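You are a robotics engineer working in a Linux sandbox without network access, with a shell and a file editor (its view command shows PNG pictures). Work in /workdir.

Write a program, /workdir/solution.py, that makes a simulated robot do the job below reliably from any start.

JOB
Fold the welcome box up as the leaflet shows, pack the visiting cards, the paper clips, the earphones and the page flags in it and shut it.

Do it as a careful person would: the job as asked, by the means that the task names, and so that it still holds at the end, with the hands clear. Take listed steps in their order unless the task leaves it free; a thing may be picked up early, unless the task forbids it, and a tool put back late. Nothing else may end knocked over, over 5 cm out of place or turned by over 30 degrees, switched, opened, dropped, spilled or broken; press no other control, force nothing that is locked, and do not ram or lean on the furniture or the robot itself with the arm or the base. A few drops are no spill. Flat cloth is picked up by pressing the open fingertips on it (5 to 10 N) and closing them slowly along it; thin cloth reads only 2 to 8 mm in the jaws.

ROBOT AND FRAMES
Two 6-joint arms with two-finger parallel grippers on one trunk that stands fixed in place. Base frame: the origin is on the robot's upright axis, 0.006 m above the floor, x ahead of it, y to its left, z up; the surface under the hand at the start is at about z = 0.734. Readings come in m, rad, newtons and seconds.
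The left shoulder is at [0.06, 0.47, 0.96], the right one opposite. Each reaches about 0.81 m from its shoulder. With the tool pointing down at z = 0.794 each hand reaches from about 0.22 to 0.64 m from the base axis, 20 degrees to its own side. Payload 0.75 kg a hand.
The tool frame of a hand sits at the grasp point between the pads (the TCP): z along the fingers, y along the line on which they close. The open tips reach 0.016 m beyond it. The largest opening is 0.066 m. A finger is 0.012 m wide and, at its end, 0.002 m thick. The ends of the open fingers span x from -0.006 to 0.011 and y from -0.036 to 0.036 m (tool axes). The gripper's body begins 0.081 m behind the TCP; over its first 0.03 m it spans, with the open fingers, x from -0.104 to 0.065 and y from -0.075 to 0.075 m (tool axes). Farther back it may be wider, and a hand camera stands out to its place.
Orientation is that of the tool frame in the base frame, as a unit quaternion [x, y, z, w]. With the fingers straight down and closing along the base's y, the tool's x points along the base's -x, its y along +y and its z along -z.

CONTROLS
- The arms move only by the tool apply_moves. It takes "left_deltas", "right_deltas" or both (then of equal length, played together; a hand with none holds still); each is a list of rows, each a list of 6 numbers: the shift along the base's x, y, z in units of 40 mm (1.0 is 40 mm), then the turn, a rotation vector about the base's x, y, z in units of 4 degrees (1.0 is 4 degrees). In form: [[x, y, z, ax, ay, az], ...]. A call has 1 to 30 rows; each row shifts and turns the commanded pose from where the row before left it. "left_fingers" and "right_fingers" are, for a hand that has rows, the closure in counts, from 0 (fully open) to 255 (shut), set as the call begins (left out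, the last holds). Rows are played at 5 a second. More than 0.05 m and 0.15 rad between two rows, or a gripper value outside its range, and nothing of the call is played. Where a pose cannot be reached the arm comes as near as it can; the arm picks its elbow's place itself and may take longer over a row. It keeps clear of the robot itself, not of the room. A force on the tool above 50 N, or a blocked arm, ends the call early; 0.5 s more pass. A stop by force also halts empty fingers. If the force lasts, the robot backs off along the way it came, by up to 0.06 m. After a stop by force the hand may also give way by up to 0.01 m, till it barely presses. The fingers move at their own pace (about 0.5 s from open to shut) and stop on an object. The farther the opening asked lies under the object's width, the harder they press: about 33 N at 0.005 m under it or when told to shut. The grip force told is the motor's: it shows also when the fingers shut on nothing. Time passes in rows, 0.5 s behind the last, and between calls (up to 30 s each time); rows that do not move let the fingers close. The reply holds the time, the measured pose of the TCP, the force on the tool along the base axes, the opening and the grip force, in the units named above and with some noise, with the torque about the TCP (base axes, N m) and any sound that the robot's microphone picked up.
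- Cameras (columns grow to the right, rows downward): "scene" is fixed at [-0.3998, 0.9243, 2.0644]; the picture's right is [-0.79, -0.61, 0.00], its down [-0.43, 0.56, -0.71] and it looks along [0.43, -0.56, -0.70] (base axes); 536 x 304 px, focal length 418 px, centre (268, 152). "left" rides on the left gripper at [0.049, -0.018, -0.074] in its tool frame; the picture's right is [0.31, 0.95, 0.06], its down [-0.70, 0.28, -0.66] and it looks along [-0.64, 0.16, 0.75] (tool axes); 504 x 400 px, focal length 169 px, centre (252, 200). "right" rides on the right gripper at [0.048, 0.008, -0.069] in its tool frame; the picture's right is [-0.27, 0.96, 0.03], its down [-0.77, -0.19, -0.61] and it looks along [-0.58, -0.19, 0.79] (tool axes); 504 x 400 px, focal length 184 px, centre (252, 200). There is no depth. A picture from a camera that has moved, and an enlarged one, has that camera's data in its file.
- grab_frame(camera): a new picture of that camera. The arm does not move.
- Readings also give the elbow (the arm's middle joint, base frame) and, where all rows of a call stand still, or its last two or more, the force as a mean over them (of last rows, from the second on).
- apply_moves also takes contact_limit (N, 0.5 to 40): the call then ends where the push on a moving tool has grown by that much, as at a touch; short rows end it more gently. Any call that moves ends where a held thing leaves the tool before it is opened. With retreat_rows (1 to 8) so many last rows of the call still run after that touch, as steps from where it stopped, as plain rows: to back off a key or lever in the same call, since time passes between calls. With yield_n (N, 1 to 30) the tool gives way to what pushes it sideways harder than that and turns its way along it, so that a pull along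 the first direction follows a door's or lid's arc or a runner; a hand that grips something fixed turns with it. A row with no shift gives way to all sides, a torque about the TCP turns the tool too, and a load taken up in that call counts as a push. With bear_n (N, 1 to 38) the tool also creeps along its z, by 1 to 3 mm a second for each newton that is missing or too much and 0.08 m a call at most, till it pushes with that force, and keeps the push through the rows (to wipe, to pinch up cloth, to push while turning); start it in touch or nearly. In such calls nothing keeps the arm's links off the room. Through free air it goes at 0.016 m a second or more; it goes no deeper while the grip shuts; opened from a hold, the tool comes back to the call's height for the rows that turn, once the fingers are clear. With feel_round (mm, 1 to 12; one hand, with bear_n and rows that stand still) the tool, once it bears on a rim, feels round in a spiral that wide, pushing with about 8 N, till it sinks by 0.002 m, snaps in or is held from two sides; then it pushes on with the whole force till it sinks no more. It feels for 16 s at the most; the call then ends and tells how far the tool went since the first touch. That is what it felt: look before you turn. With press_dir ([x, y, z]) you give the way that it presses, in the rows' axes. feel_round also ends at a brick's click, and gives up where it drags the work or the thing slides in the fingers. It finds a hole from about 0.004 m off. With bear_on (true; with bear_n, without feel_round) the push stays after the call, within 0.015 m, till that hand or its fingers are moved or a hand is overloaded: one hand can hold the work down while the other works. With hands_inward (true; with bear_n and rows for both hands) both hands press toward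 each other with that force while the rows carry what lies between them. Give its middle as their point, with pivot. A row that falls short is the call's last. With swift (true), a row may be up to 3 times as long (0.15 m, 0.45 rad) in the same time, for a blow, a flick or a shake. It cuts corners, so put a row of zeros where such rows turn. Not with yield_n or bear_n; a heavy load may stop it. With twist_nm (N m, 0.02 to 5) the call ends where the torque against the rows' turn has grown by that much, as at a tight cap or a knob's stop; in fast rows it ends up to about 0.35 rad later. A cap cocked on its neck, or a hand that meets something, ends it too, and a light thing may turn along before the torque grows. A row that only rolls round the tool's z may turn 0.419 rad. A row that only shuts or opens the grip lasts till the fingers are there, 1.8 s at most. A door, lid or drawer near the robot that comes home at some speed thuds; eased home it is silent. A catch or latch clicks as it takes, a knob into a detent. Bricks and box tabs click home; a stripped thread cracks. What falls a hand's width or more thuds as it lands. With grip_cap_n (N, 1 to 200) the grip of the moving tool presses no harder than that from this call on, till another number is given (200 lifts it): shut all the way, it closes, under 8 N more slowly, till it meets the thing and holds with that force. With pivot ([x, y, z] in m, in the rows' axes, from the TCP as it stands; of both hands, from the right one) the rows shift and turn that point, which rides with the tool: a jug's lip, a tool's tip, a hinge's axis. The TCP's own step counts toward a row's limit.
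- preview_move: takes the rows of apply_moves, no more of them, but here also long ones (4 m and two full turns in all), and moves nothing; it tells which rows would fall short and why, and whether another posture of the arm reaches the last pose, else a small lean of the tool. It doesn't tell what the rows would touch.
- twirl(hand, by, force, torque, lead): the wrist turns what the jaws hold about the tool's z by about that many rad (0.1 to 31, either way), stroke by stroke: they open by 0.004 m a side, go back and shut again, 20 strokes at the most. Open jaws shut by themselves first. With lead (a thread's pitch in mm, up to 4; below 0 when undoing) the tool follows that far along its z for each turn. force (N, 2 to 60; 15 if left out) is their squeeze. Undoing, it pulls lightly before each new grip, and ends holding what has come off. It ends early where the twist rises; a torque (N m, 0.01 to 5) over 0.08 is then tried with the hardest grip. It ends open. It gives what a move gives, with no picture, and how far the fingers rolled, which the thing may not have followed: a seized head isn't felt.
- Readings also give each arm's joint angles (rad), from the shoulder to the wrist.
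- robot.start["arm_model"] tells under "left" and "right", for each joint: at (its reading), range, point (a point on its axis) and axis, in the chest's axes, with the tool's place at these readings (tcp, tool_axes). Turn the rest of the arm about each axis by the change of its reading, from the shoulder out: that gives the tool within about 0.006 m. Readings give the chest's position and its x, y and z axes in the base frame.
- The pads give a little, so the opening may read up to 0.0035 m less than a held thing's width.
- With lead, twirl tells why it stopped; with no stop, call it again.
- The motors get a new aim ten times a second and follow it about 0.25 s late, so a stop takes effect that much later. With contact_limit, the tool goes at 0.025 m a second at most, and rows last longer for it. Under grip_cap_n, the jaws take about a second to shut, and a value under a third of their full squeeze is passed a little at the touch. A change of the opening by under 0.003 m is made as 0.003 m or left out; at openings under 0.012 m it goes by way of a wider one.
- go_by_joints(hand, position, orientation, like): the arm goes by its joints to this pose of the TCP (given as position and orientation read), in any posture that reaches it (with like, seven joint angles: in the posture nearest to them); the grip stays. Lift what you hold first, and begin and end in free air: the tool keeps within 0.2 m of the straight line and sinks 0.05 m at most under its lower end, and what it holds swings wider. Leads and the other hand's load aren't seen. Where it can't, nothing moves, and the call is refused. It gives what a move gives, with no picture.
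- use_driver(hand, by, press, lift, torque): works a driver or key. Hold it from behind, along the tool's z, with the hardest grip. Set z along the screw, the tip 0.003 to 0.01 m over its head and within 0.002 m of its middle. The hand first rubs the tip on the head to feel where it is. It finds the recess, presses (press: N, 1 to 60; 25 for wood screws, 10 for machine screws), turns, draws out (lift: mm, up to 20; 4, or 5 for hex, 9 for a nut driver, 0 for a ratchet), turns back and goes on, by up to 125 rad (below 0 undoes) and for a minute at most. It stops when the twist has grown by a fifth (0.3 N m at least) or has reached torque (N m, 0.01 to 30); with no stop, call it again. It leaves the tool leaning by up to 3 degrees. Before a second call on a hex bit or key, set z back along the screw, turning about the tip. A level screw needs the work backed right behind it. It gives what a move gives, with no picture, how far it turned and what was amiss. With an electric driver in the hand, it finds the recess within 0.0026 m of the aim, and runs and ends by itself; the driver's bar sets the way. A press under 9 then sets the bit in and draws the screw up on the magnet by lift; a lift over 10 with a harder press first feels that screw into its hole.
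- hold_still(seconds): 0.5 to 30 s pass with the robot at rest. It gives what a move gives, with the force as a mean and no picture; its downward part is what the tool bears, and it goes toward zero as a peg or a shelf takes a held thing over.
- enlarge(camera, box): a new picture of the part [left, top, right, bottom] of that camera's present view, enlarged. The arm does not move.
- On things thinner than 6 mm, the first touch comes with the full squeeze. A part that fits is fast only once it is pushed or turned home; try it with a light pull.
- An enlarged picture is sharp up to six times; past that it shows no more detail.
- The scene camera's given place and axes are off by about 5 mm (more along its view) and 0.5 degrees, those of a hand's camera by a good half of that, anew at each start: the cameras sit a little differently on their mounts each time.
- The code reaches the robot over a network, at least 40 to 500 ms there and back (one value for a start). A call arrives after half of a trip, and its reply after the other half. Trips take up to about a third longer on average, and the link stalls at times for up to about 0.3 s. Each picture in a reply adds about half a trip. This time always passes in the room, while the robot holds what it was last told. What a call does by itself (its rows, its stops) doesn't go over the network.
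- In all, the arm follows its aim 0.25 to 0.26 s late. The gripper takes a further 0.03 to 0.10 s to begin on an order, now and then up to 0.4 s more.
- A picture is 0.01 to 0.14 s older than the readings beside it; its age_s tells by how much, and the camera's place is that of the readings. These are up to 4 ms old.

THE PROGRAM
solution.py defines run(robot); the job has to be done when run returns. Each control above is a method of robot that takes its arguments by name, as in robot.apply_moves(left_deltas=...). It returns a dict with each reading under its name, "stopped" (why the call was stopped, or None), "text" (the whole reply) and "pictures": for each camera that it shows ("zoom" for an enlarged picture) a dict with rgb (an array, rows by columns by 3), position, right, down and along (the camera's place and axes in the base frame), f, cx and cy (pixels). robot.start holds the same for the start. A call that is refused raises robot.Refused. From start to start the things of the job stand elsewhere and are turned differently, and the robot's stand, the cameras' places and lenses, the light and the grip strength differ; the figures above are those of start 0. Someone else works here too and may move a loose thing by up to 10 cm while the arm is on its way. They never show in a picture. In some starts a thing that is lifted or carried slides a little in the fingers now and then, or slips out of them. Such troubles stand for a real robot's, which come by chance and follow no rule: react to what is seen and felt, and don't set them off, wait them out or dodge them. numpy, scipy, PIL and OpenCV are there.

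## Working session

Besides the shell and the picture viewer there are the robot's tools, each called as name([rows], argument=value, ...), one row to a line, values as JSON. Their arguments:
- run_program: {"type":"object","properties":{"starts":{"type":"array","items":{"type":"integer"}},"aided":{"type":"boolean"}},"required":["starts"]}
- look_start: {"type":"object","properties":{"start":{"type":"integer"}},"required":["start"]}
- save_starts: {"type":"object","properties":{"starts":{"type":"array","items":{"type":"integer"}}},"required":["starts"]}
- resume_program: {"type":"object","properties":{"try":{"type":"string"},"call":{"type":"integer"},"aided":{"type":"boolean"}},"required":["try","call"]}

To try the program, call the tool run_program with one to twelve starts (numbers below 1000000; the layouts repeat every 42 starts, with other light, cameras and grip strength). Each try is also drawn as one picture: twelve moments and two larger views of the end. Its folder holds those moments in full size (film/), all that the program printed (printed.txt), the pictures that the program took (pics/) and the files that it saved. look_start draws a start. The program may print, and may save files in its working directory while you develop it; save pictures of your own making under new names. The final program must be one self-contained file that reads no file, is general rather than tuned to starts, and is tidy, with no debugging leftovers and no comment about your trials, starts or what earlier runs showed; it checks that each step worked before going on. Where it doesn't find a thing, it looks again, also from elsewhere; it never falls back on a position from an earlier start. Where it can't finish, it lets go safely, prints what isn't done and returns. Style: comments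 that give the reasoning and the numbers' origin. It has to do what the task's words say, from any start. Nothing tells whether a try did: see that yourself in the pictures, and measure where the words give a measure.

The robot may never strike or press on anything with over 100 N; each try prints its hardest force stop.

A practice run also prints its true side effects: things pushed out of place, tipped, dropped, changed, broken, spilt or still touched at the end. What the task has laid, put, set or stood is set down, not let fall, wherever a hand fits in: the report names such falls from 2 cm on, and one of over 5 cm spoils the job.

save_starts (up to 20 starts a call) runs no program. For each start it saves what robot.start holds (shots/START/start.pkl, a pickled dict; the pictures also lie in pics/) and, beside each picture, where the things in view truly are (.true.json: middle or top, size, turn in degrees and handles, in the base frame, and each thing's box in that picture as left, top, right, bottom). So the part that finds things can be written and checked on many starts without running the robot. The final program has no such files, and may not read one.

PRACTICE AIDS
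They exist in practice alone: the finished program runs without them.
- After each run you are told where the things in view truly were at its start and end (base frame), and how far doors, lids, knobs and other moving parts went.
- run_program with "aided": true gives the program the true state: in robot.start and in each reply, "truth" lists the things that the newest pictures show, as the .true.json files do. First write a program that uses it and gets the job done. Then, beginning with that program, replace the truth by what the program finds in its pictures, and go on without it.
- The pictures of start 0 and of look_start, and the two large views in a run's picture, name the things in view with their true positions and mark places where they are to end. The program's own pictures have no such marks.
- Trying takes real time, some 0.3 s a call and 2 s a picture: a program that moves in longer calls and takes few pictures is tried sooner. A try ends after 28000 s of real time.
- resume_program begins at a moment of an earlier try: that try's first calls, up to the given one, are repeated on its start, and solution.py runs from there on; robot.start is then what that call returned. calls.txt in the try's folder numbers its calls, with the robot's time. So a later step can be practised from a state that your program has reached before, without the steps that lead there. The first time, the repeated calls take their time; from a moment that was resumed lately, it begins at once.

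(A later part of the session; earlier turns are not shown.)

```bash
cd /workdir && sed -n 1,170p src/d_fold.py
```

```text
# ======================================================================== folding
# All places are in the box's frame and follow from the creases in BLANK: the side walls stand at x = +-86.5,
# the front and back wall at y = -+81.5, and all are about 50 high. Ways through free air pass 30 mm or more
# over them. The hands lean toward their own sides, as far as it takes to keep their 150 mm wide rails apart.

# A panel as the hand meets it: a point under its hinge, the way from there to its free edge, and how far that is.
Leaf = namedtuple('Leaf', 'name hinge out length')
BACK_WALL = Leaf('back wall', 81.5 * EY, EY, 49.1)
LID_HINGE = np.array([0.0, 81.5, 50.6])       # with the back wall upright
WALL_GRIP = np.array([0.0, -78.0, 15.0])      # the fingertips when they hold the finished front wall
ROLL_X = 38.0       # the inner wall is rolled off-centre, which leaves room for the other hand on its top
# Where the back hand presses on the rolled wall. It leans so far toward the robot because the
# robot keeps its two hands apart by their readings, with some 40 mm to spare.
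RIDGE, RIDGE_HAND = np.array([-66.0, -76.0, 54.0]), tool(90, -30, 24)
LID_WORK_Y = -105.0     # with the tray slid this far, the back hand reaches behind the lid and the front hand onto it
FLAP_HAND = tool(270, 0, -45)       # the front hand at the flap


def low_corner(axes, across=0.0):
    """The corner of a fingertip (12 mm wide) that is nearest the table."""
    return TIPS[0] + (6.0 if axes[2, 0] < 0 else -6.0), across, TIPS[2]


def outer_tip(axes, leaf):
    """The low corner of the open finger that is farther from the hinge."""
    return low_corner(axes, WIDE / 2 * np.sign(axes[:, 1] @ leaf.out))


def sweep(arm, leaf, axes, tip, stations, step=5.0):
    """Takes the tip round a hinge; a station is (angle, radius, force toward the hinge, force onward)."""
    aims = []
    for angle, radius, inward, onward in stations:
        spoke, ahead = cos(angle) * leaf.out + sin(angle) * EZ, cos(angle) * EZ - sin(angle) * leaf.out
        aims.append(Aim(leaf.hinge + radius * spoke, axes, tip, onward * ahead - inward * spoke))
    arm.follow(aims, step)
    return ahead


def bearing(angle):
    """The direction that lies this far from upright toward the box's front."""
    return np.array([0.0, -sin(angle), cos(angle)])


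class Job:
    """The steps of the job. Each goes by the angles that were last seen, so it can be begun again.

    `back` is the arm at the lid's end of the blank, `front` the other one, and `home` the work place.
    """

    def __init__(self, rig):
        self.rig, self.eyes = rig, Eyes(rig)
        self.angles, self.packer = self.eyes.angles, Packer(rig, self.eyes)
        self.back = self.front = self.home = self.foothold = None

    # ---------------------------------------------------------------- what the steps share

    def end(self, arm):
        """The sign of y at this arm's end of the box."""
        return 1 if arm is self.back else -1

    def inspect(self, arm, *creases, y=120):
        """Looks down on the box with a free hand: it creeps under every push, and its creases spring back.

        A list among the creases names two in a row, which are measured together.
        """
        chains, end = [names if isinstance(names, list) else [names] for names in creases], self.end(arm)
        for higher in (0, 30, 60):      # the other hand may hide too much, so there are two places at three heights
            views = []
            for x in (-45, 30):
                arm.swing(tool(180, 0, (14 + higher / 6) * end), (x, (y + higher) * end, 170 + higher), opening=WIDE)
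                views.append(self.eyes.view(arm))
            seen = self.eyes.track(views, sum(chains, []))
            for names in chains:
                self.eyes.measure(views, names)
            if seen and self.rig.holder and norm((self.rig.holder.where() - self.foothold)[:2]) > 20:
                raise Trouble('the box has slid from under the holding hand')
            if seen:
                return views
        raise Trouble('the box is not to be seen')

    def hold(self, arm, y, lean, opening=WIDE, flipped=False, x=0.0, newtons=32):
        """Holds the card down at (x, y), with the hand leaning toward its own side, out of the other's way.

        Leaned by 50 degrees, or by 45 if `flipped`, it would rest on a camera instead of its fingertips.
        With a friction of 0.3 at both table and fingers, 32 N stand the other hand's hardest push.
        """
        if self.rig.holder:
            self.let_go(self.rig.holder, 0 if self.rig.holder is arm else 100)
        axes = tool(90 * self.end(arm) * (-1 if flipped else 1), 0, lean * self.end(arm))
        arm.swing(axes, (x, y, 100), low_corner(axes), opening=opening)
        arm.nudge(-91 * EZ)
        arm.settle()
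        if not arm.touch():
            raise Trouble('there is no card under the holding hand')
        arm.press(-newtons * EZ)
        self.keep_holding(arm)

    def keep_holding(self, arm):
        """From now on this arm answers the other's pushes, and every look checks that it is still in its place."""
        self.rig.holder, self.foothold = arm, arm.where()

    def let_go(self, arm, away=100):
        """Eases the hold, rises, and draws back by `away` toward its own side."""
        self.rig.holder = None
        arm.nudge(ZERO, 90 * EZ, 110 * EZ + away * self.end(arm) * EY, force=ZERO)

    def pry(self, arm, leaf, axes, least=9, push=15, lift=4, y=120):
        """Bends a flat panel up by `least` degrees or more, so that a fingertip fits under its edge.

        No tip slides under 3 mm card. But a pad pressed on the card's edge takes it along by friction,
        and a crease bent by 40 degrees keeps about 12.
        """
        tip = outer_tip(axes, leaf)
        # The tip has to land close by: it sticks on the table, and over a long slide it jumps the edge.
        for gap in until(lambda: self.angles[leaf.name] >= least, (3, 4.5, 2, 3, 6, 3), 'a panel would not come off the table'):
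            spot, before = leaf.hinge + (leaf.length + gap) * leaf.out, self.rig.frame
            arm.swing(axes, spot + 80 * EZ, tip, opening=WIDE)
            arm.nudge(-74 * EZ)
            arm.settle()
            # The blank may overhang the table, and then there is nothing to rest the tip on.
            rest = -4 * EZ if arm.touch(reach=4) else ZERO
            arm.go(axes, spot + max(arm.where()[2], -1.5) * EZ, tip=tip, force=rest)
            arm.nudge(-2 * leaf.out, force=rest - 7 * leaf.out)
            arm.give_way(leaf.out)
            if (spot - arm.where()) @ leaf.out < gap + 8:       # else the tip has gone over the edge
                arm.nudge(ZERO, force=rest / 2 - push * leaf.out)
                felt = leaf._replace(hinge=arm.where() - leaf.length * leaf.out)
                # A crease resists most at about 20 degrees and then gives, so the push eases off from there.
                sweep(arm, felt, axes, tip, [(10, leaf.length, push, lift), (28, leaf.length, push, lift + 1),
                                             (40, leaf.length, 0.8 * push, lift), (40, leaf.length, 0.8 * push, lift),
                                             (35, leaf.length + 8, 0, 0)], 4)
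            else:
                arm.go(axes, spot + 8 * leaf.out + 5 * EZ, tip=tip)
            arm.nudge(70 * EZ + 30 * self.end(arm) * EY)
            self.angles[leaf.name] = 20     # here and below, the expected angle is the first guess for the look
            self.inspect(arm, leaf.name, y=y)
            # If the box has slid, the push was too hard; otherwise the pad has slipped and needs more.
            push += -2 if norm(self.rig.frame.to_base(spot) - before.to_base(spot)) > 6 else 2

    def fold(self, arm, leaf, axes, over, y=120):
        """Folds a pried panel to `over` degrees and holds it there; the crease keeps 0.7 of what exceeds some 20."""
        # Pushing 10 mm inside the free edge, the tip does not slip off it when the box creeps.
        tip, edge, radius = outer_tip(axes, leaf), leaf.length, leaf.length - 10
        arm.swing(axes, leaf.hinge + (edge + 5) * leaf.out + 80 * EZ, tip, opening=WIDE)
        arm.nudge(-76 * EZ)
        arm.settle(1.2)
        # Only a low edge has to be wedged up with a push.
        wedge = np.interp(self.angles[leaf.name], (15, 30), (1, 0))
        sweep(arm, leaf, axes, tip, [(4, edge - 5, 3 * wedge, 0), (15, edge - 5, 5 * wedge, 3),
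                                     (30, edge - 7, 4 * wedge, 4), (45, radius, 1, 4)], 4)
        ahead = sweep(arm, leaf, axes, tip, [(angle, radius, 0, 3) for angle in [*np.arange(60, over - 5, 15), over]])
        arm.insist([ahead], 6, within=3)
        self.rig.wait(15)       # the crease goes on setting for about that long
        sweep(arm, leaf, axes, tip, [(over - 20, radius + 4, 0, 0), (min(over - 20, 110), edge, 0, 0), (80, edge + 8, 0, 0)], 10)
        arm.go(axes, leaf.hinge + 15 * leaf.out + 90 * EZ, tip=tip)
        self.angles[leaf.name] = 0.7 * (over - 18)
        self.inspect(arm, leaf.name, y=y)

    # ---------------------------------------------------------------- making ready

    def look(self):
        """Finds the blank, calibrates on it, and gives each arm the end that is nearer to it."""
        self.eyes.find_blank()
        self.eyes.calibrate()
        frame = self.rig.frame
        self.back, self.front = self.rig.arms[::frame.hand]
        self.home = Frame([WORK_X, 0, frame.origin[2]], 0, frame.hand)
```

```bash
cd /workdir && sed -n 280,737p src/d_fold.py
```

```text
                    self.inspect(arm, ('side', side), (kind, side))

    # ---------------------------------------------------------------- leaflet 4 and 5: the double front wall

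    def push_wall_upright(self, y, push):
        """From under the inner wall, spreads the fingers till the lower one holds the front wall's outside at `y`.

        Pushed at the far end alone, the weak crease at the wall's top would bend instead of the one at its foot.
        """
        arm = self.front
        # The fingers open at once, so they do it in steps: else the upper one would jump the inner wall's edge.
        for point, lean, opening in (((-142, 60), 40, 16), ((-130, 67), 50, 33), ((-115, 72), 60, 50), ((-95, 76), 66, 50)):
            arm.go(tool(180, 0, -lean), (ROLL_X, *point), tip=(3, opening / 2, 16), force=2 * EY, step=5, opening=opening)
        arm.go(tool(180, 0, -66), (ROLL_X, y, 39), tip=(3, -25, 16), force=push * EY, step=4)
        arm.insist([EY], 13, within=2.5)

    def raise_front_wall(self):
        """Pries the blank's front end up, gets the fingers under it and creases the wall, which then rests at about 52 degrees."""
        arm, axes = self.front, tool(180, 0, -30)
        for least in until(lambda: self.angles['front wall'] > 33, (9, 14, 18), 'the front wall would not come up'):
            if self.rig.holder is not self.back:
                self.hold(self.back, 30, 38, 0)
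                self.inspect(arm)
            self.pry(arm, Leaf('wall top', -112 * EY, -EY, 72.3), tool(180, 0, -12), least, push=10, lift=2)
            arm.swing(axes, (ROLL_X, -205, 50), opening=0)
            arm.go(axes, (ROLL_X, -195, 3))
            arm.settle(1.5)
            walls = Leaf('front wall', np.array([ROLL_X, -81.6, 0.0]), -EY, 102.7)
            sweep(arm, walls, axes, TIPS, [(2, 98, 2, 0), (15, 96, 3, 2), (30, 91, 2, 2)])
            self.push_wall_upright(-81, 6)
            self.rig.wait(12)
            arm.nudge(-50 * EY, -90 * EY + 40 * EZ, force=ZERO, step=10)
            self.angles.update({'front wall': 52, 'wall top': 23, 'inner wall': 5})
            self.let_go(self.back, 40)
            self.inspect(arm, 'front wall')

    def pin_ears(self):
        """Lays one finger on each back ear; drawn together, the ears hold both sides upright and the box down."""
        arm, axes, flank = self.back, tool(90, 0, 58), (22.4, 0, -29)       # the fingers' edge, 45 mm from their tips
        arm.swing(axes, (0, 80, 110), flank, opening=WIDE)
        arm.nudge(-44 * EZ)
        arm.settle()
        arm.go(axes, (0, 80, 49), tip=flank, force=(0, -1, -8), step=3)
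        # Until the ears stand on the base, a hard push wedges them apart and they swing out.
        for opening in (60, 54, 49, 44, 38):
            arm.go(axes, (0, 75 + opening / 15, arm.where()[2] - 2), tip=flank, force=(0, -1, -12), step=3, opening=opening)
        # The ears turn on their creases, so only the table's friction keeps the box from sliding.
        arm.press((0, -1, -27))
        if not 32 < arm.where()[2] < 43:        # 38 with the sides upright
            raise Trouble('the fingers have missed the back ears')
        self.keep_holding(arm)

    def roll_inner_wall(self):
        """One finger holds the front wall up from outside while the other turns the inner wall over the ears."""
        arm, wall = self.front, 86
        ridge = np.array([ROLL_X, -81.6, CARD / 2]) + 49.3 * bearing(90 - wall)
        arm.go(tool(180, 0, -40), (ROLL_X, -185, 55))
        self.push_wall_upright(ridge[1] - 1, 3)
        # The bends of the two top creases, and a lean that keeps the outer finger below the wall's top.
        for top, inner, lean in ((42, 13, 53), (60, 15, 38), (77, 15, 26), (90, 20, 20), (92, 38, 14), (92, 53, 8), (92, 64, 5)):
            ahead = bearing(-wall - top - inner)
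            point = ridge + 6.5 * bearing(90 - wall - top) + 35 * bearing(90 - wall - top - inner) - 2 * ahead
            opening = (point[1] - ridge[1] + 2.5) / cos(lean)
            arm.go(tool(180, 0, -lean), point, tip=(3, opening / 2, 16), force=3 * ahead + 2 * EY, step=4, opening=opening)
            if not arm.insist([EY, EZ], 11, within=3) and norm(arm.lag()) > 16:
                raise Trouble('the inner wall has jammed')

    def pinch_walls(self):
        """Slides the fingers down over the rolled wall and pinches the inner wall against the outer one."""
        arm = self.front

        def tilt(angle, y, **options):
            arm.go(tool(180, 0, -angle), *[(ROLL_X, y, np.clip(arm.where()[2], 5, 12))] * 5, force=-3 * EZ, **options)

        for _ in range(6):
            for down in range(10, 28, 3):       # no harder than it takes to wedge the fingers down over both walls
                arm.go(tool(180, 0, -4), (ROLL_X, -73, np.clip(arm.where()[2] - 2, 8, 22)), force=-down * EZ, step=3, opening=23)
                if arm.where()[2] < 10:
                    break
            tilt(-3, -74)
            tilt(-3, -76, opening=0)
            # Rocking shears the inner wall up, so that its tabs scrape on over the base. They are over
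            # their slots once the jaws are as near as the three layers of card, and those lie about y = -78.4.
            for angle in (2, 6, 9, 2):
                tilt(angle, -78)
                if 6 < arm.opening < 9.5 and arm.where()[2] < 14:
                    arm.go(tool(180), arm.where(), force=-8 * EZ)
                    self.rig.frame = self.rig.frame.moved(0, arm.where()[1] + 78.4)
                    return
        raise Trouble('the tabs did not get over their slots')

    def tabs_are_in(self):
        """Each of the two tabs clicks as it enters its slot, where no camera sees it."""
        return self.rig.sounds.count('click') >= 2

    def bear_on_wall(self, newtons):
        """The back hand presses on the wall's top with the middle of its fingertips' 12 mm edge, square to that edge."""
        arm, axes, ridge = self.back, RIDGE_HAND, RIDGE

        def seated():
            _, y, z = arm.where()       # the wall is 52 mm high; a tip that has slid off sinks by 10 mm or more
            return abs(y - ridge[1]) < 5 and 45 < z < 60

        for _ in range(5):
            if not seated():
                arm.nudge(ZERO, max(72 - arm.where()[2], 0) * EZ, force=ZERO)
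                arm.go(axes, ridge + 20 * EZ, ridge + 12 * EZ, step=8)
                arm.settle(1.2)
                arm.go(axes, ridge - 6 * EZ, step=3)       # so far out, the tip trails its aim by that much
            arm.press(-newtons * bearing(-18))
            if seated():
                return
        raise Trouble('the fingertips keep sliding off the front wall')

    def press_tabs(self):
        """The pinch takes the tabs half a mm past their slots; as it opens, they spring back and are pressed in."""
        self.let_go(self.back, 0)
        way = [RIDGE + (-10, 106, 46), RIDGE + (-10, 46, 30), RIDGE + 20 * EZ]
        self.back.swing(RIDGE_HAND, way[0], opening=0)
        self.back.go(RIDGE_HAND, *way, step=15)
        # Too light a push lets the tabs pass over their slots, and too hard a one holds them fast on the base.
        for newtons in (18, 24, 14, 28, 22, 32):
            self.bear_on_wall(newtons)
            if not self.tabs_are_in():
                self.front.nudge(*[ZERO] * 5, opening=0, grip_cap_n=15)
            self.front.press(ZERO)      # else the hand would strike the base as it opens
            self.front.nudge(*[ZERO] * 5, opening=15, grip_cap_n=200)
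            if self.tabs_are_in():
                break
        self.bear_on_wall(36)       # a tab clicks as it enters; this pushes it home, well short of the robot's 50 N stop
        self.rig.wait(10)
        self.back.go(RIDGE_HAND, self.back.aim().point, *way[::-1], step=15)

    def roll_and_press(self):
        """With the sides held upright by the back ears, rolls the inner wall over the front ears and presses its tabs in."""
        self.front.swing(tool(180, 0, -14), (0, -200, 170))
        self.inspect(self.back, *BACK_EARS)
        self.fold_ears()
        if self.rig.holder:
            self.let_go(self.front, 150)
        self.pin_ears()
        resting = {name: self.angles[name] for name in SIDE_WALLS}
        self.angles.update(dict.fromkeys(SIDE_WALLS, 90))
        self.inspect(self.front)
        self.angles.update(resting)
        self.front.swing(tool(180, 0, -40), (ROLL_X, -195, 110), opening=0)
        self.angles.update(dict.fromkeys(FRONT_WALLS, 45))       # as they would rest if let go
        self.rig.sounds.clear()
        try:
            self.roll_inner_wall()
            self.pinch_walls()
            self.press_tabs()
        finally:
            if self.tabs_are_in():
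                self.angles.update(dict.fromkeys(FRONT_WALLS + SIDE_WALLS + FRONT_EARS, 90))
            self.release_wall(WIDE)     # a wall that springs out would wedge itself between narrower fingers
        if not self.tabs_are_in():
            raise Trouble('the tabs have not clicked into their slots')

    def lock_front_wall(self):
        """Locks the double wall, unless its tabs are in already: rolling a locked wall would only shove the box about."""
        if not self.tabs_are_in():
            self.roll_and_press()
        self.eyes.park(self.back)
        self.inspect(self.front, y=60)

    # ---------------------------------------------------------------- leaflet 6 and 7: back wall, wings and flap

    def grip_wall(self, y):
        """The front hand takes the tray by its double wall and slides it to `y` from the work place."""
        arm, axes = self.front, tool(180, -8)
        arm.swing(axes, WALL_GRIP + 95 * EZ, opening=36)
        arm.nudge(-50 * EZ)
        arm.settle()
        arm.go(axes, WALL_GRIP, step=10)
        arm.nudge(*[ZERO] * 4, opening=3)
        if not 6 < arm.opening < 12:      # the wall is 9.5 mm thick
            raise Trouble('the hand missed the front wall')
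        self.rig.frame = self.home.moved(0, y)
        arm.go(axes, WALL_GRIP, step=10)

    def release_wall(self, opening=36):
        """The front hand opens and rises off the wall."""
        self.rig.holder = None
        self.front.nudge(ZERO, ZERO, force=ZERO, opening=opening)
        self.front.nudge(100 * EZ)

    def tuck_ears(self):
        """Bends the back ears fully in: the back wall jams under any that stands out."""
        arm = self.back
        self.grip_wall(LID_WORK_Y)
        self.inspect(arm, *BACK_EARS)
        for side in (1, -1):
            def station(angle, height=28):
                return side * (88 - 46 * sin(angle)), 78 + 46 * cos(angle), height

            axes, self.angles['back ear', side] = tool(90, 0, 32 + 4 * side), self.angles['back ear', side] - 4
            for over in until(lambda: self.angles['back ear', side] > 82, (140, 146, 150), 'an ear would not stay in'):
                arm.swing(axes, station(35, 110), opening=0)
                arm.go(axes, station(35))
                arm.settle()
                arm.go(axes, *map(station, (55, 75, 90, 105, 120, 130, over)), step=6)
                self.rig.wait(12)
                arm.go(axes, *map(station, (110, 80, 55)), station(55, 110), step=12)
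                self.angles['back ear', side] = 90
                self.inspect(arm, ('back ear', side))

    def lift_lid(self):
        """The front hand rocks the gripped tray forward, so that the other gets its fingers under the lid."""
        arm, axes, edge = self.back, tool(180, 0, 70), -83.0 * EY

        def rocked(tilt):
            return Aim(edge + turn(EX, tilt) @ (WALL_GRIP - edge), turn(EX, tilt) @ tool(180, -8))

        arm.swing(axes, (0, 350, 150), opening=0)
        arm.go(axes, (0, 345, 95))
        self.front.follow([rocked(tilt) for tilt in (10, 20, 28)], 5)       # that lifts the flap's edge by 190 mm
        arm.go(axes, (0, 330, 62), (0, 258, 62), step=12)
        self.front.follow([rocked(tilt) for tilt in (20, 10, 0)], 5)
        self.release_wall()

    def get_behind_lid(self):
        """From under the lid's end, lifts the lid so steeply that the hand's rail passes behind it."""
        upper = 2, 30, 16
        self.back.go(tool(180, 0, 70), (0, 205, 100), step=8)
        self.back.go(tool(180, 0, 70), (0, 175, 100), step=8)
        self.back.go(tool(180, 0, 70), (0, 160, 120), (0, 135, 85), tip=upper, step=6, opening=60)
        self.back.go(tool(180, 0, 60), (0, 130, 70), tip=upper, step=6)

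    def raise_back_wall(self, gripped=False):
        """Gets the back hand behind the wall and pushes it upright against the ears; it then rests at about 40 degrees."""
        arm, axes, wall, tip = self.back, tool(180, 0, 41), BACK_WALL, (2, 1, 16)
        for push in until(lambda: self.angles['back wall'] > 25, (13, 17, 21), 'the back wall would not come up'):
            if not gripped:
                self.grip_wall(LID_WORK_Y)
            gripped = False
            self.lift_lid()
            self.hold(self.front, -18, 26, flipped=True)
            self.get_behind_lid()
            arm.follow([Aim((0, 138, 28), tool(180, 0, 46), tip), Aim((0, 138, 6), axes, tip)], 6, opening=0)
            arm.settle()
            arm.go(axes, (0, 138, 2), tip=tip)
            # Of the two creases in a row, the one that gives first takes the whole bend. If that was the
            # lid's, the wall still lies flat and has to be pried up by its edge.
            arm.go(axes, (0, 120, 2), tip=tip, step=2)
            if arm.where()[1] > 127:
                arm.press(-push * wall.out)
                arm.give_way(wall.out)
                felt = wall._replace(hinge=arm.where() - wall.length * wall.out)
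                sweep(arm, felt, axes, tip, [(angle, wall.length, push * (1 - angle / 150), 5) for angle in range(10, 71, 15)], 4)
            sweep(arm, wall, axes, tip, [(60, 42, 0, 1), (83, 38, 0, 4)], 4)
            self.rig.wait(8)
            sweep(arm, wall, tool(180, 0, 55), tip, [(70, 52, 0, 0), (35, 65, 0, 0), (25, 260, 0, 0)], 15)
            self.let_go(self.front, 0)
            self.angles.update({'back wall': 45, 'lid': 10})
            self.inspect(self.front, ['back wall', 'lid'], y=30)

    def fold_back_wall(self):
        self.tuck_ears()
        self.raise_back_wall(gripped=True)

    def lay_lid(self):
        """Lays the creased back wall and the lid down again: only on the table can the lid's panels be creased."""
        arm, axes = self.back, tool(90, 0, 8)
        self.hold(self.front, -18, 26, flipped=True)
        arm.swing(axes, (-112, 290, 210), opening=0)
        # The fingers come in beside the lid and push it back, and then get onto the back wall.
        arm.go(axes, (-112, 100, 210), (-105, 100, 160), (-100, 150, 155), (-95, 190, 130),
               (-60, 220, 100), (0, 165, 65), (0, 112, 45), step=15)
        sweep(arm, BACK_WALL, axes, TIPS, [(angle, 43, 0, -4) for angle in (45, 30, 15, 5)], 4)
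        arm.press(-10 * EZ)
        self.rig.wait(10)
        arm.go(axes, (0, 135, 20), (0, 250, 120), step=15)
        self.angles.update({'back wall': 0, 'lid': 0})
        self.inspect(arm, y=350)

    def fold_lid_panels(self):
        """Creases the wings and the flap, with the lid held flat on the table."""
        arm = self.back
        if self.angles['back wall'] + self.angles['lid'] > 10:
            self.lay_lid()
        # Wings that rest square pass inside the side walls; the flap has to rest at about 70 degrees,
        # because it is its spring against the front wall that keeps the lid shut. Each panel is
        # listed with the hand's axes, the bend that leaves it so, and the least that will do.
        panels = [(Leaf(('wing', side), np.array([82.0 * side, 248, 0]), side * EX, 41.3),
                   tool(270, 10 * side, 18 + 6 * side), 151, 80) for side in (1, -1)]
        panels.append((Leaf('flap', 283.5 * EY, EY, 42), tool(180, 0, 14), 118, 58))

        def unfolded():
            return [(leaf, axes, over, least) for leaf, axes, over, least in panels if self.angles[leaf.name] < least]

        for more in until(lambda: not unfolded(), (0, 5, 9, 9), 'a panel of the lid would not stay up'):
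            for wing, axes, *_ in panels[:2]:
                if self.angles[wing.name] < 9 + more:
                    self.hold(self.front, 186, 38, 0, flipped=True, x=-25 * wing.out[0])
                    self.inspect(arm, y=350)
                    in_line_with_hold = wing._replace(hinge=wing.hinge - 52 * EY)
                    self.pry(arm, in_line_with_hold, axes, 9 + more, y=350)
            self.hold(self.front, 156, 30, flipped=True)
            self.inspect(arm, y=310)
            for leaf, axes, over, least in unfolded():
                self.pry(arm, leaf, axes, 9 + more, y=310)
                self.fold(arm, leaf, axes, over + more * (self.angles[leaf.name] > least - 15), y=310)
        self.let_go(self.front, 0)

    def stand_lid_up(self):
        """Raises the back wall again and slides the tray back to where both hands reach into it."""
        self.raise_back_wall()
        self.eyes.park(self.back)
        self.grip_wall(0)
        self.release_wall()
        self.inspect(self.front, ['back wall', 'lid'], y=60)

    # ---------------------------------------------------------------- packing

    def pack(self):
        """Puts the packs in one by one and looks into the box after each; six moves are needed, the rest are spare."""
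        packer = self.packer
        packer.slots = packer.slots or packer.arrange()
        for _ in until(lambda: packer.take_stock(self.inspect(self.front, y=30)), range(14), 'not all four packs lie in the box'):
            in_the_way = [slot for slot in packer.slots[:2] if packer.empty[0].end < 0 and slot not in packer.pushed]
            if in_the_way:
                packer.push_back(self.front, in_the_way[0])
            else:
                packer.put_in(packer.empty[0])

    # ---------------------------------------------------------------- leaflet 8: shutting

    def tip_lid(self, *angles):
        """The lower finger holds the back wall upright while the upper one tips the lid forward."""
        lower = np.array([0, 83.0, 38.0])
        for angle in angles:
            span = LID_HINGE + turn(EX, angle) @ [0, CARD / 2, 48] - lower
            axes = tool(180, 0, np.degrees(np.arctan2(span[2], -span[1])))
            self.back.go(axes, lower, tip=(2, norm(span) / 2, 16), force=(0, -7, -3), step=4, opening=norm(span))

    def brace(self):
        """Sets the front hand against the front wall, so that the other cannot push the box away."""
        arm = self.front
        arm.swing(FLAP_HAND, (0, -135, 100), FOREMOST, opening=WIDE)
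        arm.go(FLAP_HAND, (0, -125, 40), (0, -95, 30), tip=FOREMOST)
        arm.settle()
        arm.go(FLAP_HAND, (0, -83.5, 30), tip=FOREMOST, step=3)
        self.keep_holding(arm)

    def sight_lid(self, flap):
        """The front hand backs off and looks at the lid from the front; gives its angle from upright."""
        self.front.go(FLAP_HAND, (0, -125, self.front.where()[2]), (0, -135, 100), tip=FOREMOST, step=8)
        view, trials = self.eyes.view(self.front), np.arange(50.0, 92.0)
        # The lid is seen against the dark arm behind it, so what is dark has to count against the silhouette.
        card = view.card() - 0.4
        rims = (folded({**self.angles, 'back wall': 89, 'lid': angle + 1, 'flap': flap}, RIM_MARKS) for angle in trials)
        return trials[np.argmax([(card * silhouette(view, self.rig.frame.to_base(rim))).sum() for rim in rims])]

    def tuck_flap(self, angle):
        """With the lid tipped to `angle`, pushes the flap in and leads it down behind the front wall."""
        back, front = self.back, self.front
        self.tip_lid(30, 42, 54, angle)
        self.rig.holder = None
        back.press((0, -1, -3))
        front.nudge(-15 * EY, force=ZERO, step=2)
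        lid = self.sight_lid(self.angles['flap'])
        if lid > 72:        # any lower, the flap's edge does not clear the wall
            return False
        # Pushed straight toward the lid's hinge, the flap bends and the lid stays where it is.
        line = unit(153 * bearing(lid) + 22 * bearing(lid + self.angles['flap']))
        front.go(FLAP_HAND, LID_HINGE + 185 * line, tip=FOREMOST)
        front.settle()
        front.go(FLAP_HAND, LID_HINGE + 147 * line, tip=FOREMOST, step=4)       # the wall's inside is 155 mm from the hinge
        held = back.aim()
        self.rig.follow({front: [Aim(point, FLAP_HAND, FOREMOST, np.array([0, 2, -2])) for point in ((0, -65, 77), (0, -68, 64))],
                         back: [held._replace(axes=turn(EX, part * (81 - lid)) @ held.axes) for part in (0.5, 1)]}, 3, {back: 54})
        front.nudge(-25 * EY, force=ZERO, step=8)
        # From 75 degrees on, the flap's edge is below the wall's top; 3 more allow for the error of the sighting.
        return self.sight_lid(94) >= 78

    def shut(self):
        """The back hand brings the lid down while the front hand tucks the flap in; then both let go and look."""
        back, front = self.back, self.front

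        def is_shut():
            """The lid lies level, within the error of the look; one that is not held springs up by 40 degrees or more."""
            return self.angles['back wall'] > 75 and self.angles['back wall'] + self.angles['lid'] > 173

        for _ in until(is_shut, range(3), 'the lid would not stay shut'):
            self.brace()
            back.swing(tool(180, 0, 70), (0, 320, 150), opening=0)
            back.go(tool(180, 0, 70), (0, 310, 75), (0, 250, 70), step=12)
            self.get_behind_lid()
            back.go(tool(180, 0, 60), (0, 125, 38), tip=(2, 30, 16), step=6)
            back.settle()
            for angle in (60, 56, 62, 52):
                if self.tuck_flap(angle):
                    # The front hand comes round the lid's edge and presses the lid home, 20 mm behind it.
                    front.go(FLAP_HAND, (0, -85, 115), (0, -53, 110), tip=FOREMOST, step=15)
                    front.go(FLAP_HAND, (0, -53, 58), tip=FOREMOST, step=3)
                    front.insist([EZ], 10)
                    self.rig.wait(20)
                    break
                self.brace()
            self.rig.holder = None
            back.nudge(ZERO, 20 * EY + 20 * EZ, 230 * EY + 70 * EZ, force=ZERO, step=8)
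            self.let_go(front)
            self.eyes.park(back)
            self.rig.wait(20)       # the flap holds the lid by friction alone, so give it time to creep
            self.angles.update({'back wall': 88, 'lid': 90})
            self.inspect(front, ['back wall', 'lid'], y=60)

    # ---------------------------------------------------------------- the whole job

    def stand_clear(self):
        """Both hands ease off, set down what they hold, rise and go aside; the upper one goes first."""
        self.rig.holder, left = None, sorted(self.rig.arms, key=lambda arm: -arm.where()[2])
        for _ in range(2):      # one hand may have been in the other's way
            for arm in left[:]:
                try:
                    arm.aim_here()
                    if arm.laden:
                        arm.touch(reach=arm.where()[2])
                    arm.release(arm.opening + 12)
                    arm.nudge(max(130 - arm.where()[2], 0) * EZ, step=10)
                    self.eyes.park(arm)
                    arm.settle(4)
                    left.remove(arm)
                except Trouble as trouble:
                    print('While standing clear:', trouble)

    def attempt(self, step):
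        """Does a step, three times at most, standing clear and looking anew after any trouble; tells whether it worked."""
        for again in range(3):
            try:
                if again and self.front:
                    self.inspect(self.front, y=60)
                step()
                return True
            except Exception as trouble:        # whatever has gone wrong, the hands must not be left pressing
                print('Trouble:', trouble)
                self.stand_clear()
        return False

    def do(self):
        """Goes through the steps for as long as they work, and ends with both hands clear."""
        steps = [('find the blank', self.look),
                 ('make room for it', self.make_room),
                 ('slide it to the work place', self.drag),
                 ('fold the sides up', self.fold_sides),
                 ('fold the ears in', self.fold_ears),
                 ('fold the front wall up', self.raise_front_wall),
                 ('lock its tabs', self.lock_front_wall),
                 ('fold the back wall up', self.fold_back_wall),
                 ("fold the lid's wings and flap", self.fold_lid_panels),
                 ('stand the lid up', self.stand_lid_up),
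                 ('pack the four things', self.pack),
                 ('shut the lid', self.shut)]
        while steps and self.attempt(steps[0][1]):
            steps.pop(0)
        self.stand_clear()
        print('Not done: ' + '; '.join(name for name, _ in steps) if steps else 'The box is folded, packed and shut.')
```

```bash
cd /workdir && ls runs/083_start54/ runs/083_start54/pics | tail -30; tail -20 runs/083_start54/printed.txt; cat dev/t5.py; cat dev/harness.py
```

```text
844_right.json
844_right.png
849_left.json
849_left.png
851_left.json
851_left.png
864_left.json
864_left.png
879_right.json
879_right.png
881_right.json
881_right.png
884_right.json
884_right.png
886_right.json
886_right.png
899_right.json
899_right.png
914_right.json
914_right.png
916_right.json
916_right.png
940_right.json
940_right.png
949_right.json
949_right.png
963_right.json
963_right.png
965_right.json
965_right.png
The box is folded, packed and shut.
exec(open('dev/env.py').read())
NAMES={'LS':('side',-1),'RS':('side',1),'LF':('front ear',-1),'RF':('front ear',1),'LB':('back ear',-1),'RB':('back ear',1),'FW':'front wall','WT':'wall top','IW':'inner wall','BW':'back wall','LID':'lid','LW':('wing',-1),'RW':('wing',1),'FL':'flap'}
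def true_angles(r):
    h=r['job'].rig.frame.hand
    return {(n if isinstance(n,str) else (n[0],n[1]*h)):v for n,v in ((NAMES[k],v) for k,v in r['ang'].items())}
if 't5' in sys.argv[0]:
    R=[r for r in records(sys.argv[1]) if str(r['n']) in sys.argv[2].split(',')]
    sheet([overlay(r['view'],*([r['job'].rig.frame.to_base(folded(true_angles(r),RIM_MARKS)[0,::2])] if len(sys.argv)>4 else [])) for r in R],int(sys.argv[3]))

# ---- dev harness
import pickle, sys
np.set_printoptions(precision=1, suppress=True, linewidth=200)
CAL = {16: dict(left=[-5.9, 4.0, -7.5, 23.8, -9.2, 23.7, -0.0, -6.0, -5.2, -2.9, -2.5, 0.1, -2.8, 2.0, -1.2, -0.1, 0.0, -2.8, -5.9], right=[-13.4, 1.5, -7.8, 46.3, -12.1, -42.3, 4.7, -0.4, -3.6, -0.8, -3.7, -0.1, -3.4, -4.0, -3.7, 0.0, -0.0, -4.9, -2.4], box=([0.3665, -0.0171, 0.7478], -2.35)),
 12: dict(left=[13.5, 0.9, -0.4, -47.7, 16.0, -32.5, 1.2, -2.1, 1.1, -3.9, -4.3, 0.6, 2.4, -2.4, -2.8, 0.1, -0.2, -3.3, -6.0], right=[5.3, 1.7, 1.4, -21.4, 4.4, 67.2, 1.1, 3.0, -2.5, -2.4, -2.5, 0.3, 1.4, 1.1, 0.2, 0.0, -0.3, -4.5, -4.0], box=([0.4034, -0.0115, 0.7418], -13.2))}
SHORT = {'left side': 'LS', 'right side': 'RS', 'left front ear': 'LF', 'right front ear': 'RF', 'left back ear': 'LB', 'right back ear': 'RB', 'front wall': 'FW', 'wall top': 'WT', 'inner wall': 'IW', 'back wall': 'BW', 'lid': 'LID', 'left lid wing': 'LW', 'right lid wing': 'RW', 'lid flap': 'FL'}
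def _box(x0, x1, y0, y1, z0, z1, st=8):
    g = np.stack(np.meshgrid(*[np.linspace(a, b, int(abs(b - a) / st) + 2) for a, b in ((x0, x1), (y0, y1), (z0, z1))], indexing='ij'), -1)
    m = np.ones(g.shape[:3], bool); m[1:-1, 1:-1, 1:-1] = False
    return g[m]
_BODY = np.vstack([_box(-18, 20, -75, 75, -98, -72), _box(38, 72, -30, 30, -105, -65), _box(-112, -36, -23, 23, -135, -95), _box(-36, 22, -35, 35, -200, -100)])
def _cloud(arm, o):
    P = Posture(arm.side, joint_angles(arm.side, arm.tcp, arm.axes)); T, R, pt = P.tcp, P.axes, P.joint_points; f = []
    for s in range(0, 89, 4):
        for y in (o + .1 * s, o + min(.47 * s, 17 + .3 * (s - 36), 25.5)):
            for x in np.linspace(max(-2 - .36 * s, -26), min(8 + .3 * s, 28), 4): f += [(x, y, 16 - s), (x, -y, 16 - s)]
    a = (pt[3] + (pt[2] - pt[3]) * np.linspace(0, 1, 20)[:, None])[:, None] + np.vstack([np.eye(3), -np.eye(3)]) * 30
    return T + np.array(f) @ R.T, np.vstack([T + _BODY @ R.T, a.reshape(-1, 3)])
import io
class _P(pickle.Pickler):
    def persistent_id(p, o): return 'spy' if type(o) is Spy else 'ZERO' if type(o) is View else o.__name__ if isinstance(o, type) and globals().get(o.__name__) is o else None
def freeze(o):
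    b = io.BytesIO(); _P(b).dump(o); return b.getvalue()
class Spy:
    """wraps the robot: counts calls, logs, saves state"""
    def __init__(s, robot):
        s.robot = robot; s.start = robot.start; s.Refused = robot.Refused; s.n = 0; s.job = None; s.states = {}; s.th = {}; s.old = []; s.oldbox = ''
        s.dry = type(robot).__name__ == 'Dry'; s.f = open('/dev/null' if s.dry else 'log.txt', 'w'); s.note(robot.start); s.r = robot.start; s.op = {}; s.pics = []
    def note(s, r):
        t = r.get('truth') or []
        if isinstance(t, dict): t = t['things']
        s.fresh = {x['name']: x for x in t}; s.th.update(s.fresh)
    def ang(s): return {b: s.th['welcome box ' + a]['now'] for a, b in SHORT.items() if 'welcome box ' + a in s.th}
    def frame(s):
        f = s.job.rig.frame; yaw = f.yaw
        if s.dry or 'welcome box' not in s.th: return f
        c = np.array(s.th['welcome box']['centre']) * 1000
        for n, sg, off in (('back wall', 0, (0, 81.5)), ('front wall', 180, (0, -81.6)), ('left side', 90, (-86.5, 0)), ('right side', -90, (86.5, 0))):
            if 'welcome box ' + n in s.fresh:
                t = s.fresh['welcome box ' + n]; a = t['axis']; yaw = np.degrees(np.arctan2(a[1], a[0])) - sg
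                if 'welcome box' not in s.fresh: c = np.array(t['pivot']) * 1000 - turn(EZ, yaw) @ [*off, 0]
                yaw = (yaw + 90) % 180 - 90; break
        return Frame([c[0], c[1], f.origin[2]], yaw, f.hand)
    def changes(s):
        now = ['%s%.0f' % kv for kv in s.ang().items() if abs(kv[1]) > .5]; A = s.ang()
        if A.get('IW', 0) > 55 and (s.job.rig.sounds.count('click') < 2 or 'click' in s.r.get('text', '')):
            c = np.cumsum([A['FW'], A['WT'], A['IW']]); now.append('tab%.1f,%.1f' % (-81.6 - cos(c) @ [49.3, 6.5, 49.9], 1.5 + sin(c) @ [49.3, 6.5, 49.9]))
        o = ' '.join(a for a in now if a not in s.old); s.old = now
        if 'welcome box' in s.th:
            f = s.frame(); g = s.job.rig.frame; v = ' box%.0f,%.0f,%.0f' % (*g.from_base(f.origin)[:2], (f.yaw - g.yaw) * g.hand) + (' tilt%d' % s.th['welcome box']['tilt'] if s.th['welcome box']['tilt'] else '')
            v = v.replace('-0', '0')
            if v != s.oldbox: o += v
            s.oldbox = v
        return o
    def __getattr__(s, name):
        def call(**k):
            r = getattr(s.robot, name)(**k); s.n += 1; s.note(r); s.k = k
            if name in ('grab_frame', 'enlarge'):
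                s.f.write('%d %s %s %s\n' % (s.n, s.caller(), name, k['camera'])); s.pics.append(dict(n=s.n, caller=s.caller(), ang=s.ang(), th=dict(s.th), reply={**{a: b for a, b in r.items() if a not in ('truth', 'text')}, 'pictures': {c: {a: b for a, b in p.items() if a != 'rgb'} for c, p in r['pictures'].items()}}, job=None if s.dry else freeze(s.job)))
            else: s.r = r
            return r
        return call
    def caller(s):
        f = sys._getframe(2); o = []
        while f and len(o) < 2:
            if type(f.f_locals.get('self')).__name__ not in ('Arm', 'Rig') and f.f_code.co_name not in ('_take', 'call', 'sweep', '<lambda>', 'g'): o.append(f.f_code.co_name)
            elif f.f_code.co_name in ('settle', 'touch', 'press', 'insist', 'give_way'): o.append(f.f_code.co_name)
            if f.f_code.co_name == 'run': break
            f = f.f_back
        return '.'.join(o[::-1])
    def close(s):
        s.states[s.n] = freeze(s.job); s.f.close()
        if not s.dry: pickle.dump((s.states, s.pics), open('state.pkl', 'wb'))
_take0, _set0, _follow0 = Rig.take, Arm.set_aim, Rig.follow
def _take(self, reply):
    s = self.robot
    if s.dry:
        for a in self.arms:
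            P = Posture(a.side, a.q_aim); reply.update({a.name + '_position': P.tcp / 1000, a.name + '_orientation': Rotation.from_matrix(P.axes).as_quat(), a.name + '_joint angles': np.insert(a.q_aim, 2, 0), a.name + '_opening': max(s.op.get(a.name, 66), 8) / 1000})
    n = len(self.sounds); _take0(self, reply)
    if 'camera' in s.k: return
    arms = [a for a in self.arms if a.name + '_deltas' in s.k]; arms = [a for a in arms if a is not self.holder] or arms; o = ''
    for a in arms: o += ' %s %.0f,%.0f,%.1f e%.0f,%.0f,%.0f' % (a.name[0].upper(), *a.where(), *(a.where() - a.aim().point)) + (' f%.0f,%.0f,%.0f' % tuple(a.aim().force) if a.force.any() else '') + ' F%.0f,%.0f,%.0f' % tuple(-np.array(reply[a.name + '_wrist_force']) @ self.frame.axes) + (' w%.1f' % a.opening if a.name + '_fingers' in s.k else '')
    s.f.write('%d %s%s %s %s%s\n' % (s.n, s.caller(), o.replace('-0,', '0,'), s.changes(), ' '.join(self.sounds[n:]), ' STOP ' + reply['stopped'][:70] if reply['stopped'] else ' '.join(l for l in reply['text'].splitlines() if not l.startswith(('left_', 'right_', 'chest', 'clock', 'heard', 'truth')) and 'joints allow' not in l)[:200])); s.f.flush()
def _set(self, point, axes, force):
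    _set0(self, point, axes, force); s = self.rig.robot; q = self.q_aim
    if (q[2] < .35 or q[2] > 3.05 or q[4] < .25 or q[4] > 2.15 or abs(q[3]) > 3 or abs(q[5]) > 3 or q[1] > 1.18) and s.__dict__.get('w1') != s.n: s.w1 = s.n; print(s.n, 'UNREACH', s.caller(), self.name, self.aim().point.round(), q.round(2).tolist(), file=sys.stdout if s.dry else s.f)
    if s.dry:
        from scipy.spatial import cKDTree
        C = [_cloud(a, s.op.get(a.name, 66) / 2) for a in self.rig.arms]
        if len(C) < 2: return
        d = cKDTree(np.vstack(C[0])).query(np.vstack(C[1]))[0].min(); z = min(c[1][:, 2].min() for c in C) - self.rig.frame.origin[2]
        pf = min(np.maximum(c[1][:, 0] - 185, c[1][:, 2] - 830).min() for c in C)
        if min(d, z + 5, pf) < 10 and s.__dict__.get('w2') != s.n: s.w2 = s.n; print('WARN', s.n, s.caller(), 'hands %d table %d platform %d' % (d, z, pf), *[a.aim().point.round().astype(int).tolist() for a in self.rig.arms])
def _follow(self, paths, step=30.0, openings=None, **k):
    for a, w in (openings or {}).items(): self.robot.op[a.name] = w
    _follow0(self, paths, step, openings, **k)
Rig.take, Arm.set_aim, Rig.follow = _take, _set, _follow
def _saving(f):
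    def g(self, *a, **k):
        f(self, *a, **k); s = self.robot
        if not s.dry: s.states[s.n] = freeze(s.job)
    return g
Rig.play, Rig.wait = _saving(Rig.play), _saving(Rig.wait)
def say(job, tag):
    s = job.rig.robot; print(s.n, tag, 't%.0f' % s.r['clock'], ' '.join('%s%.0f' % kv for kv in s.ang().items() if abs(kv[1]) > .5))
def shot(job, size=350, at=(0, 0, 30)):
    s = job.rig.robot
    if 'sc' not in s.__dict__: s.sc = s.grab_frame(camera='scene')['pictures']['scene']
    p = s.sc; d = job.rig.frame.to_base(at) / 1000 - p['position']; z = d @ p['along']; u, v = p['cx'] + p['f'] * (d @ p['right']) / z, p['cy'] + p['f'] * (d @ p['down']) / z; h = size / 2000 * p['f'] / z
    s.enlarge(camera='scene', box=[int(max(0, u - h * 1.76)), int(max(0, v - h)), int(min(536, u + h * 1.76)), int(min(304, v + h))])
def given(job, n):
    c = CAL[n]; job.rig.frame = Frame(np.array(c['box'][0]) * 1000, c['box'][1]); job.rig.frame = job.rig.robot.frame()
    for a in job.rig.arms:
        x = np.array(c[a.name]); a.zero = x[:6] / 1000; a.give = np.r_[0, x[15:], 0] / 1000; a.shift = x[12:15]; a.aim_here()
def run(robot):
    s = Spy(robot)
    if s.dry: Arm.touch = lambda self, direction=-EZ, reach=8: self.nudge(6 * unit(direction)) or True
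    if s.dry: Job.drag = lambda self, within=0: setattr(self.rig, 'frame', self.home); Job.bear_on_wall = lambda self, n: self.back.go(RIDGE_HAND, RIDGE, force=-36 * bearing(-18))
    if s.dry:
        def take(self, name, goals):
            g = self.guesses[name][0]; cost, arm, axes, goal = self.plan(g, goals); print('WARN plan', name, arm.name, round(cost, 2), axes[:, 2].round(2), goal.origin, goal.yaw)
            arm.swing(axes, PAD_HEIGHT - 150 * axes[:, 2], PADS, g.frame, WIDE); arm.go(axes, PAD_HEIGHT, tip=PADS, frame=g.frame, opening=g.size[1]); return arm, axes, goal
        Packer.take, Packer.survey, Packer.clear, Eyes.fit_errors = take, lambda *a: 0, lambda *a: 0, lambda *a: 0
    if s.dry and not STATE: Job.pack = lambda self: 0
    if STATE:
        class U(pickle.Unpickler):
            def persistent_load(u, n): return s if n == 'spy' else globals()[n]
        jobs = [(U(io.BytesIO(b)).load(), c) for b, c in STATE]
        job, CALL = jobs[0] if s.dry else min(jobs, key=lambda j: sum(norm(a.reading[0] - 1000 * np.array(robot.start[a.name + '_position'])) for a in j[0].rig.arms)); job.rig.robot = s
        if not hasattr(job, 'angles'): job.angles = job.eyes.angles = defaultdict(float, job.eyes.angles)
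        for a in job.rig.arms: a.__dict__.setdefault('laden', False)
        job.__dict__.setdefault('foothold', job.rig.holder and job.rig.holder.where()); job.packer.__dict__.setdefault('fetched', {}); job.packer.__dict__.setdefault('pushed', set())
        if not s.dry:
            for a in job.rig.arms: a.read(robot.start)
    else: job = Job(Rig(s)); CALL = 0
    s.job = job; s.n = CALL
    if not s.dry: getattr(sys.stdout, 'reconfigure', dict)(line_buffering=True)
    try: experiment(job)
    except Exception as e:
        if s.dry: raise
        import traceback; traceback.print_exc(file=s.f); print('CRASH', s.n, repr(e)[:150])
    finally: s.close()
def _track(job): job.rig.frame = job.rig.robot.frame()
Job.track = _track
_etrack, _emeasure = Eyes.track, Eyes.measure
def _et(self, *a, **k):
    s = self.rig.robot
    if s.dry: return True
    f = _etrack(self, *a, **k)
    g = s.frame(); h = self.rig.frame
    s.f.write('%d TRACK %s err %.0f,%.0f,%.1f at %.0f,%.0f,%.0f t%.0f\n' % (s.n, f, *(h.origin - g.origin)[:2], h.yaw - g.yaw, *h.origin[:2], h.yaw, s.r['clock'])); return f
def _em(self, views, names):
    s = self.rig.robot
    if s.dry: return
    _emeasure(self, views, names); h = self.rig.frame.hand
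    s.f.write('%d MEASURE %s\n' % (s.n, ' '.join('%s=%.0f/%.0f' % (short(n, h), self.angles[n], s.ang().get(short(n, h), -99)) for n in names)))
Eyes.measure = _em
_clear = Job.stand_clear
def _sc(self):
    import traceback
    s = self.rig.robot
    if sys.exc_info()[0]:
        s.f.write('%d TROUBLE %r\n' % (s.n, sys.exc_info()[1]))
        if sys.exc_info()[0] is not Trouble: traceback.print_exc(file=sys.stdout if s.dry else s.f)
    _clear(self)
Job.stand_clear = _sc
_insp = Job.inspect
def _in(self, *a, **k):
    v = _insp(self, *a, **k); s = self.rig.robot
    if not s.dry: s.states[s.n] = freeze(s.job)
    return v
Job.inspect = _in
def short(n, hand):
    if isinstance(n, str): return SHORT.get(n, 'FL')
    return SHORT[('right ' if n[1] * hand > 0 else 'left ') + n[0].replace('wing', 'lid wing')]
Eyes.track = _et
_gl = Eyes.glance
def _eg(self, arm):
    s = self.rig.robot
    if s.dry: return
    _gl(self, arm); g = s.frame(); h = self.rig.frame
    s.f.write('%d TRACK glance err %.0f,%.0f,%.1f\n' % (s.n, *(h.origin - g.origin)[:2], h.yaw - g.yaw))
Eyes.glance = _eg
_fp = find_pack
def find_pack(views, name, frame, span):
    p = _fp(views, name, frame, span); s = views[0].arm.rig.robot
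    if not s.dry and span[0] < 160 and name in s.th:
        t = s.th[name]; s.f.write('%d PACK %s %d/%d %.2f err %.0f,%.0f,%.0f size %.0f,%.0f\n' % (s.n, name[-5:], len(views), span[0], p.score, *(p.frame.origin[:2] - 1000 * np.array(t['centre'][:2])), (p.frame.yaw - t['yaw'] + 45) % 90 - 45, *(np.sort(p.size[:2]) - 1000 * np.sort(t['size'][:2]))))
    return p
```

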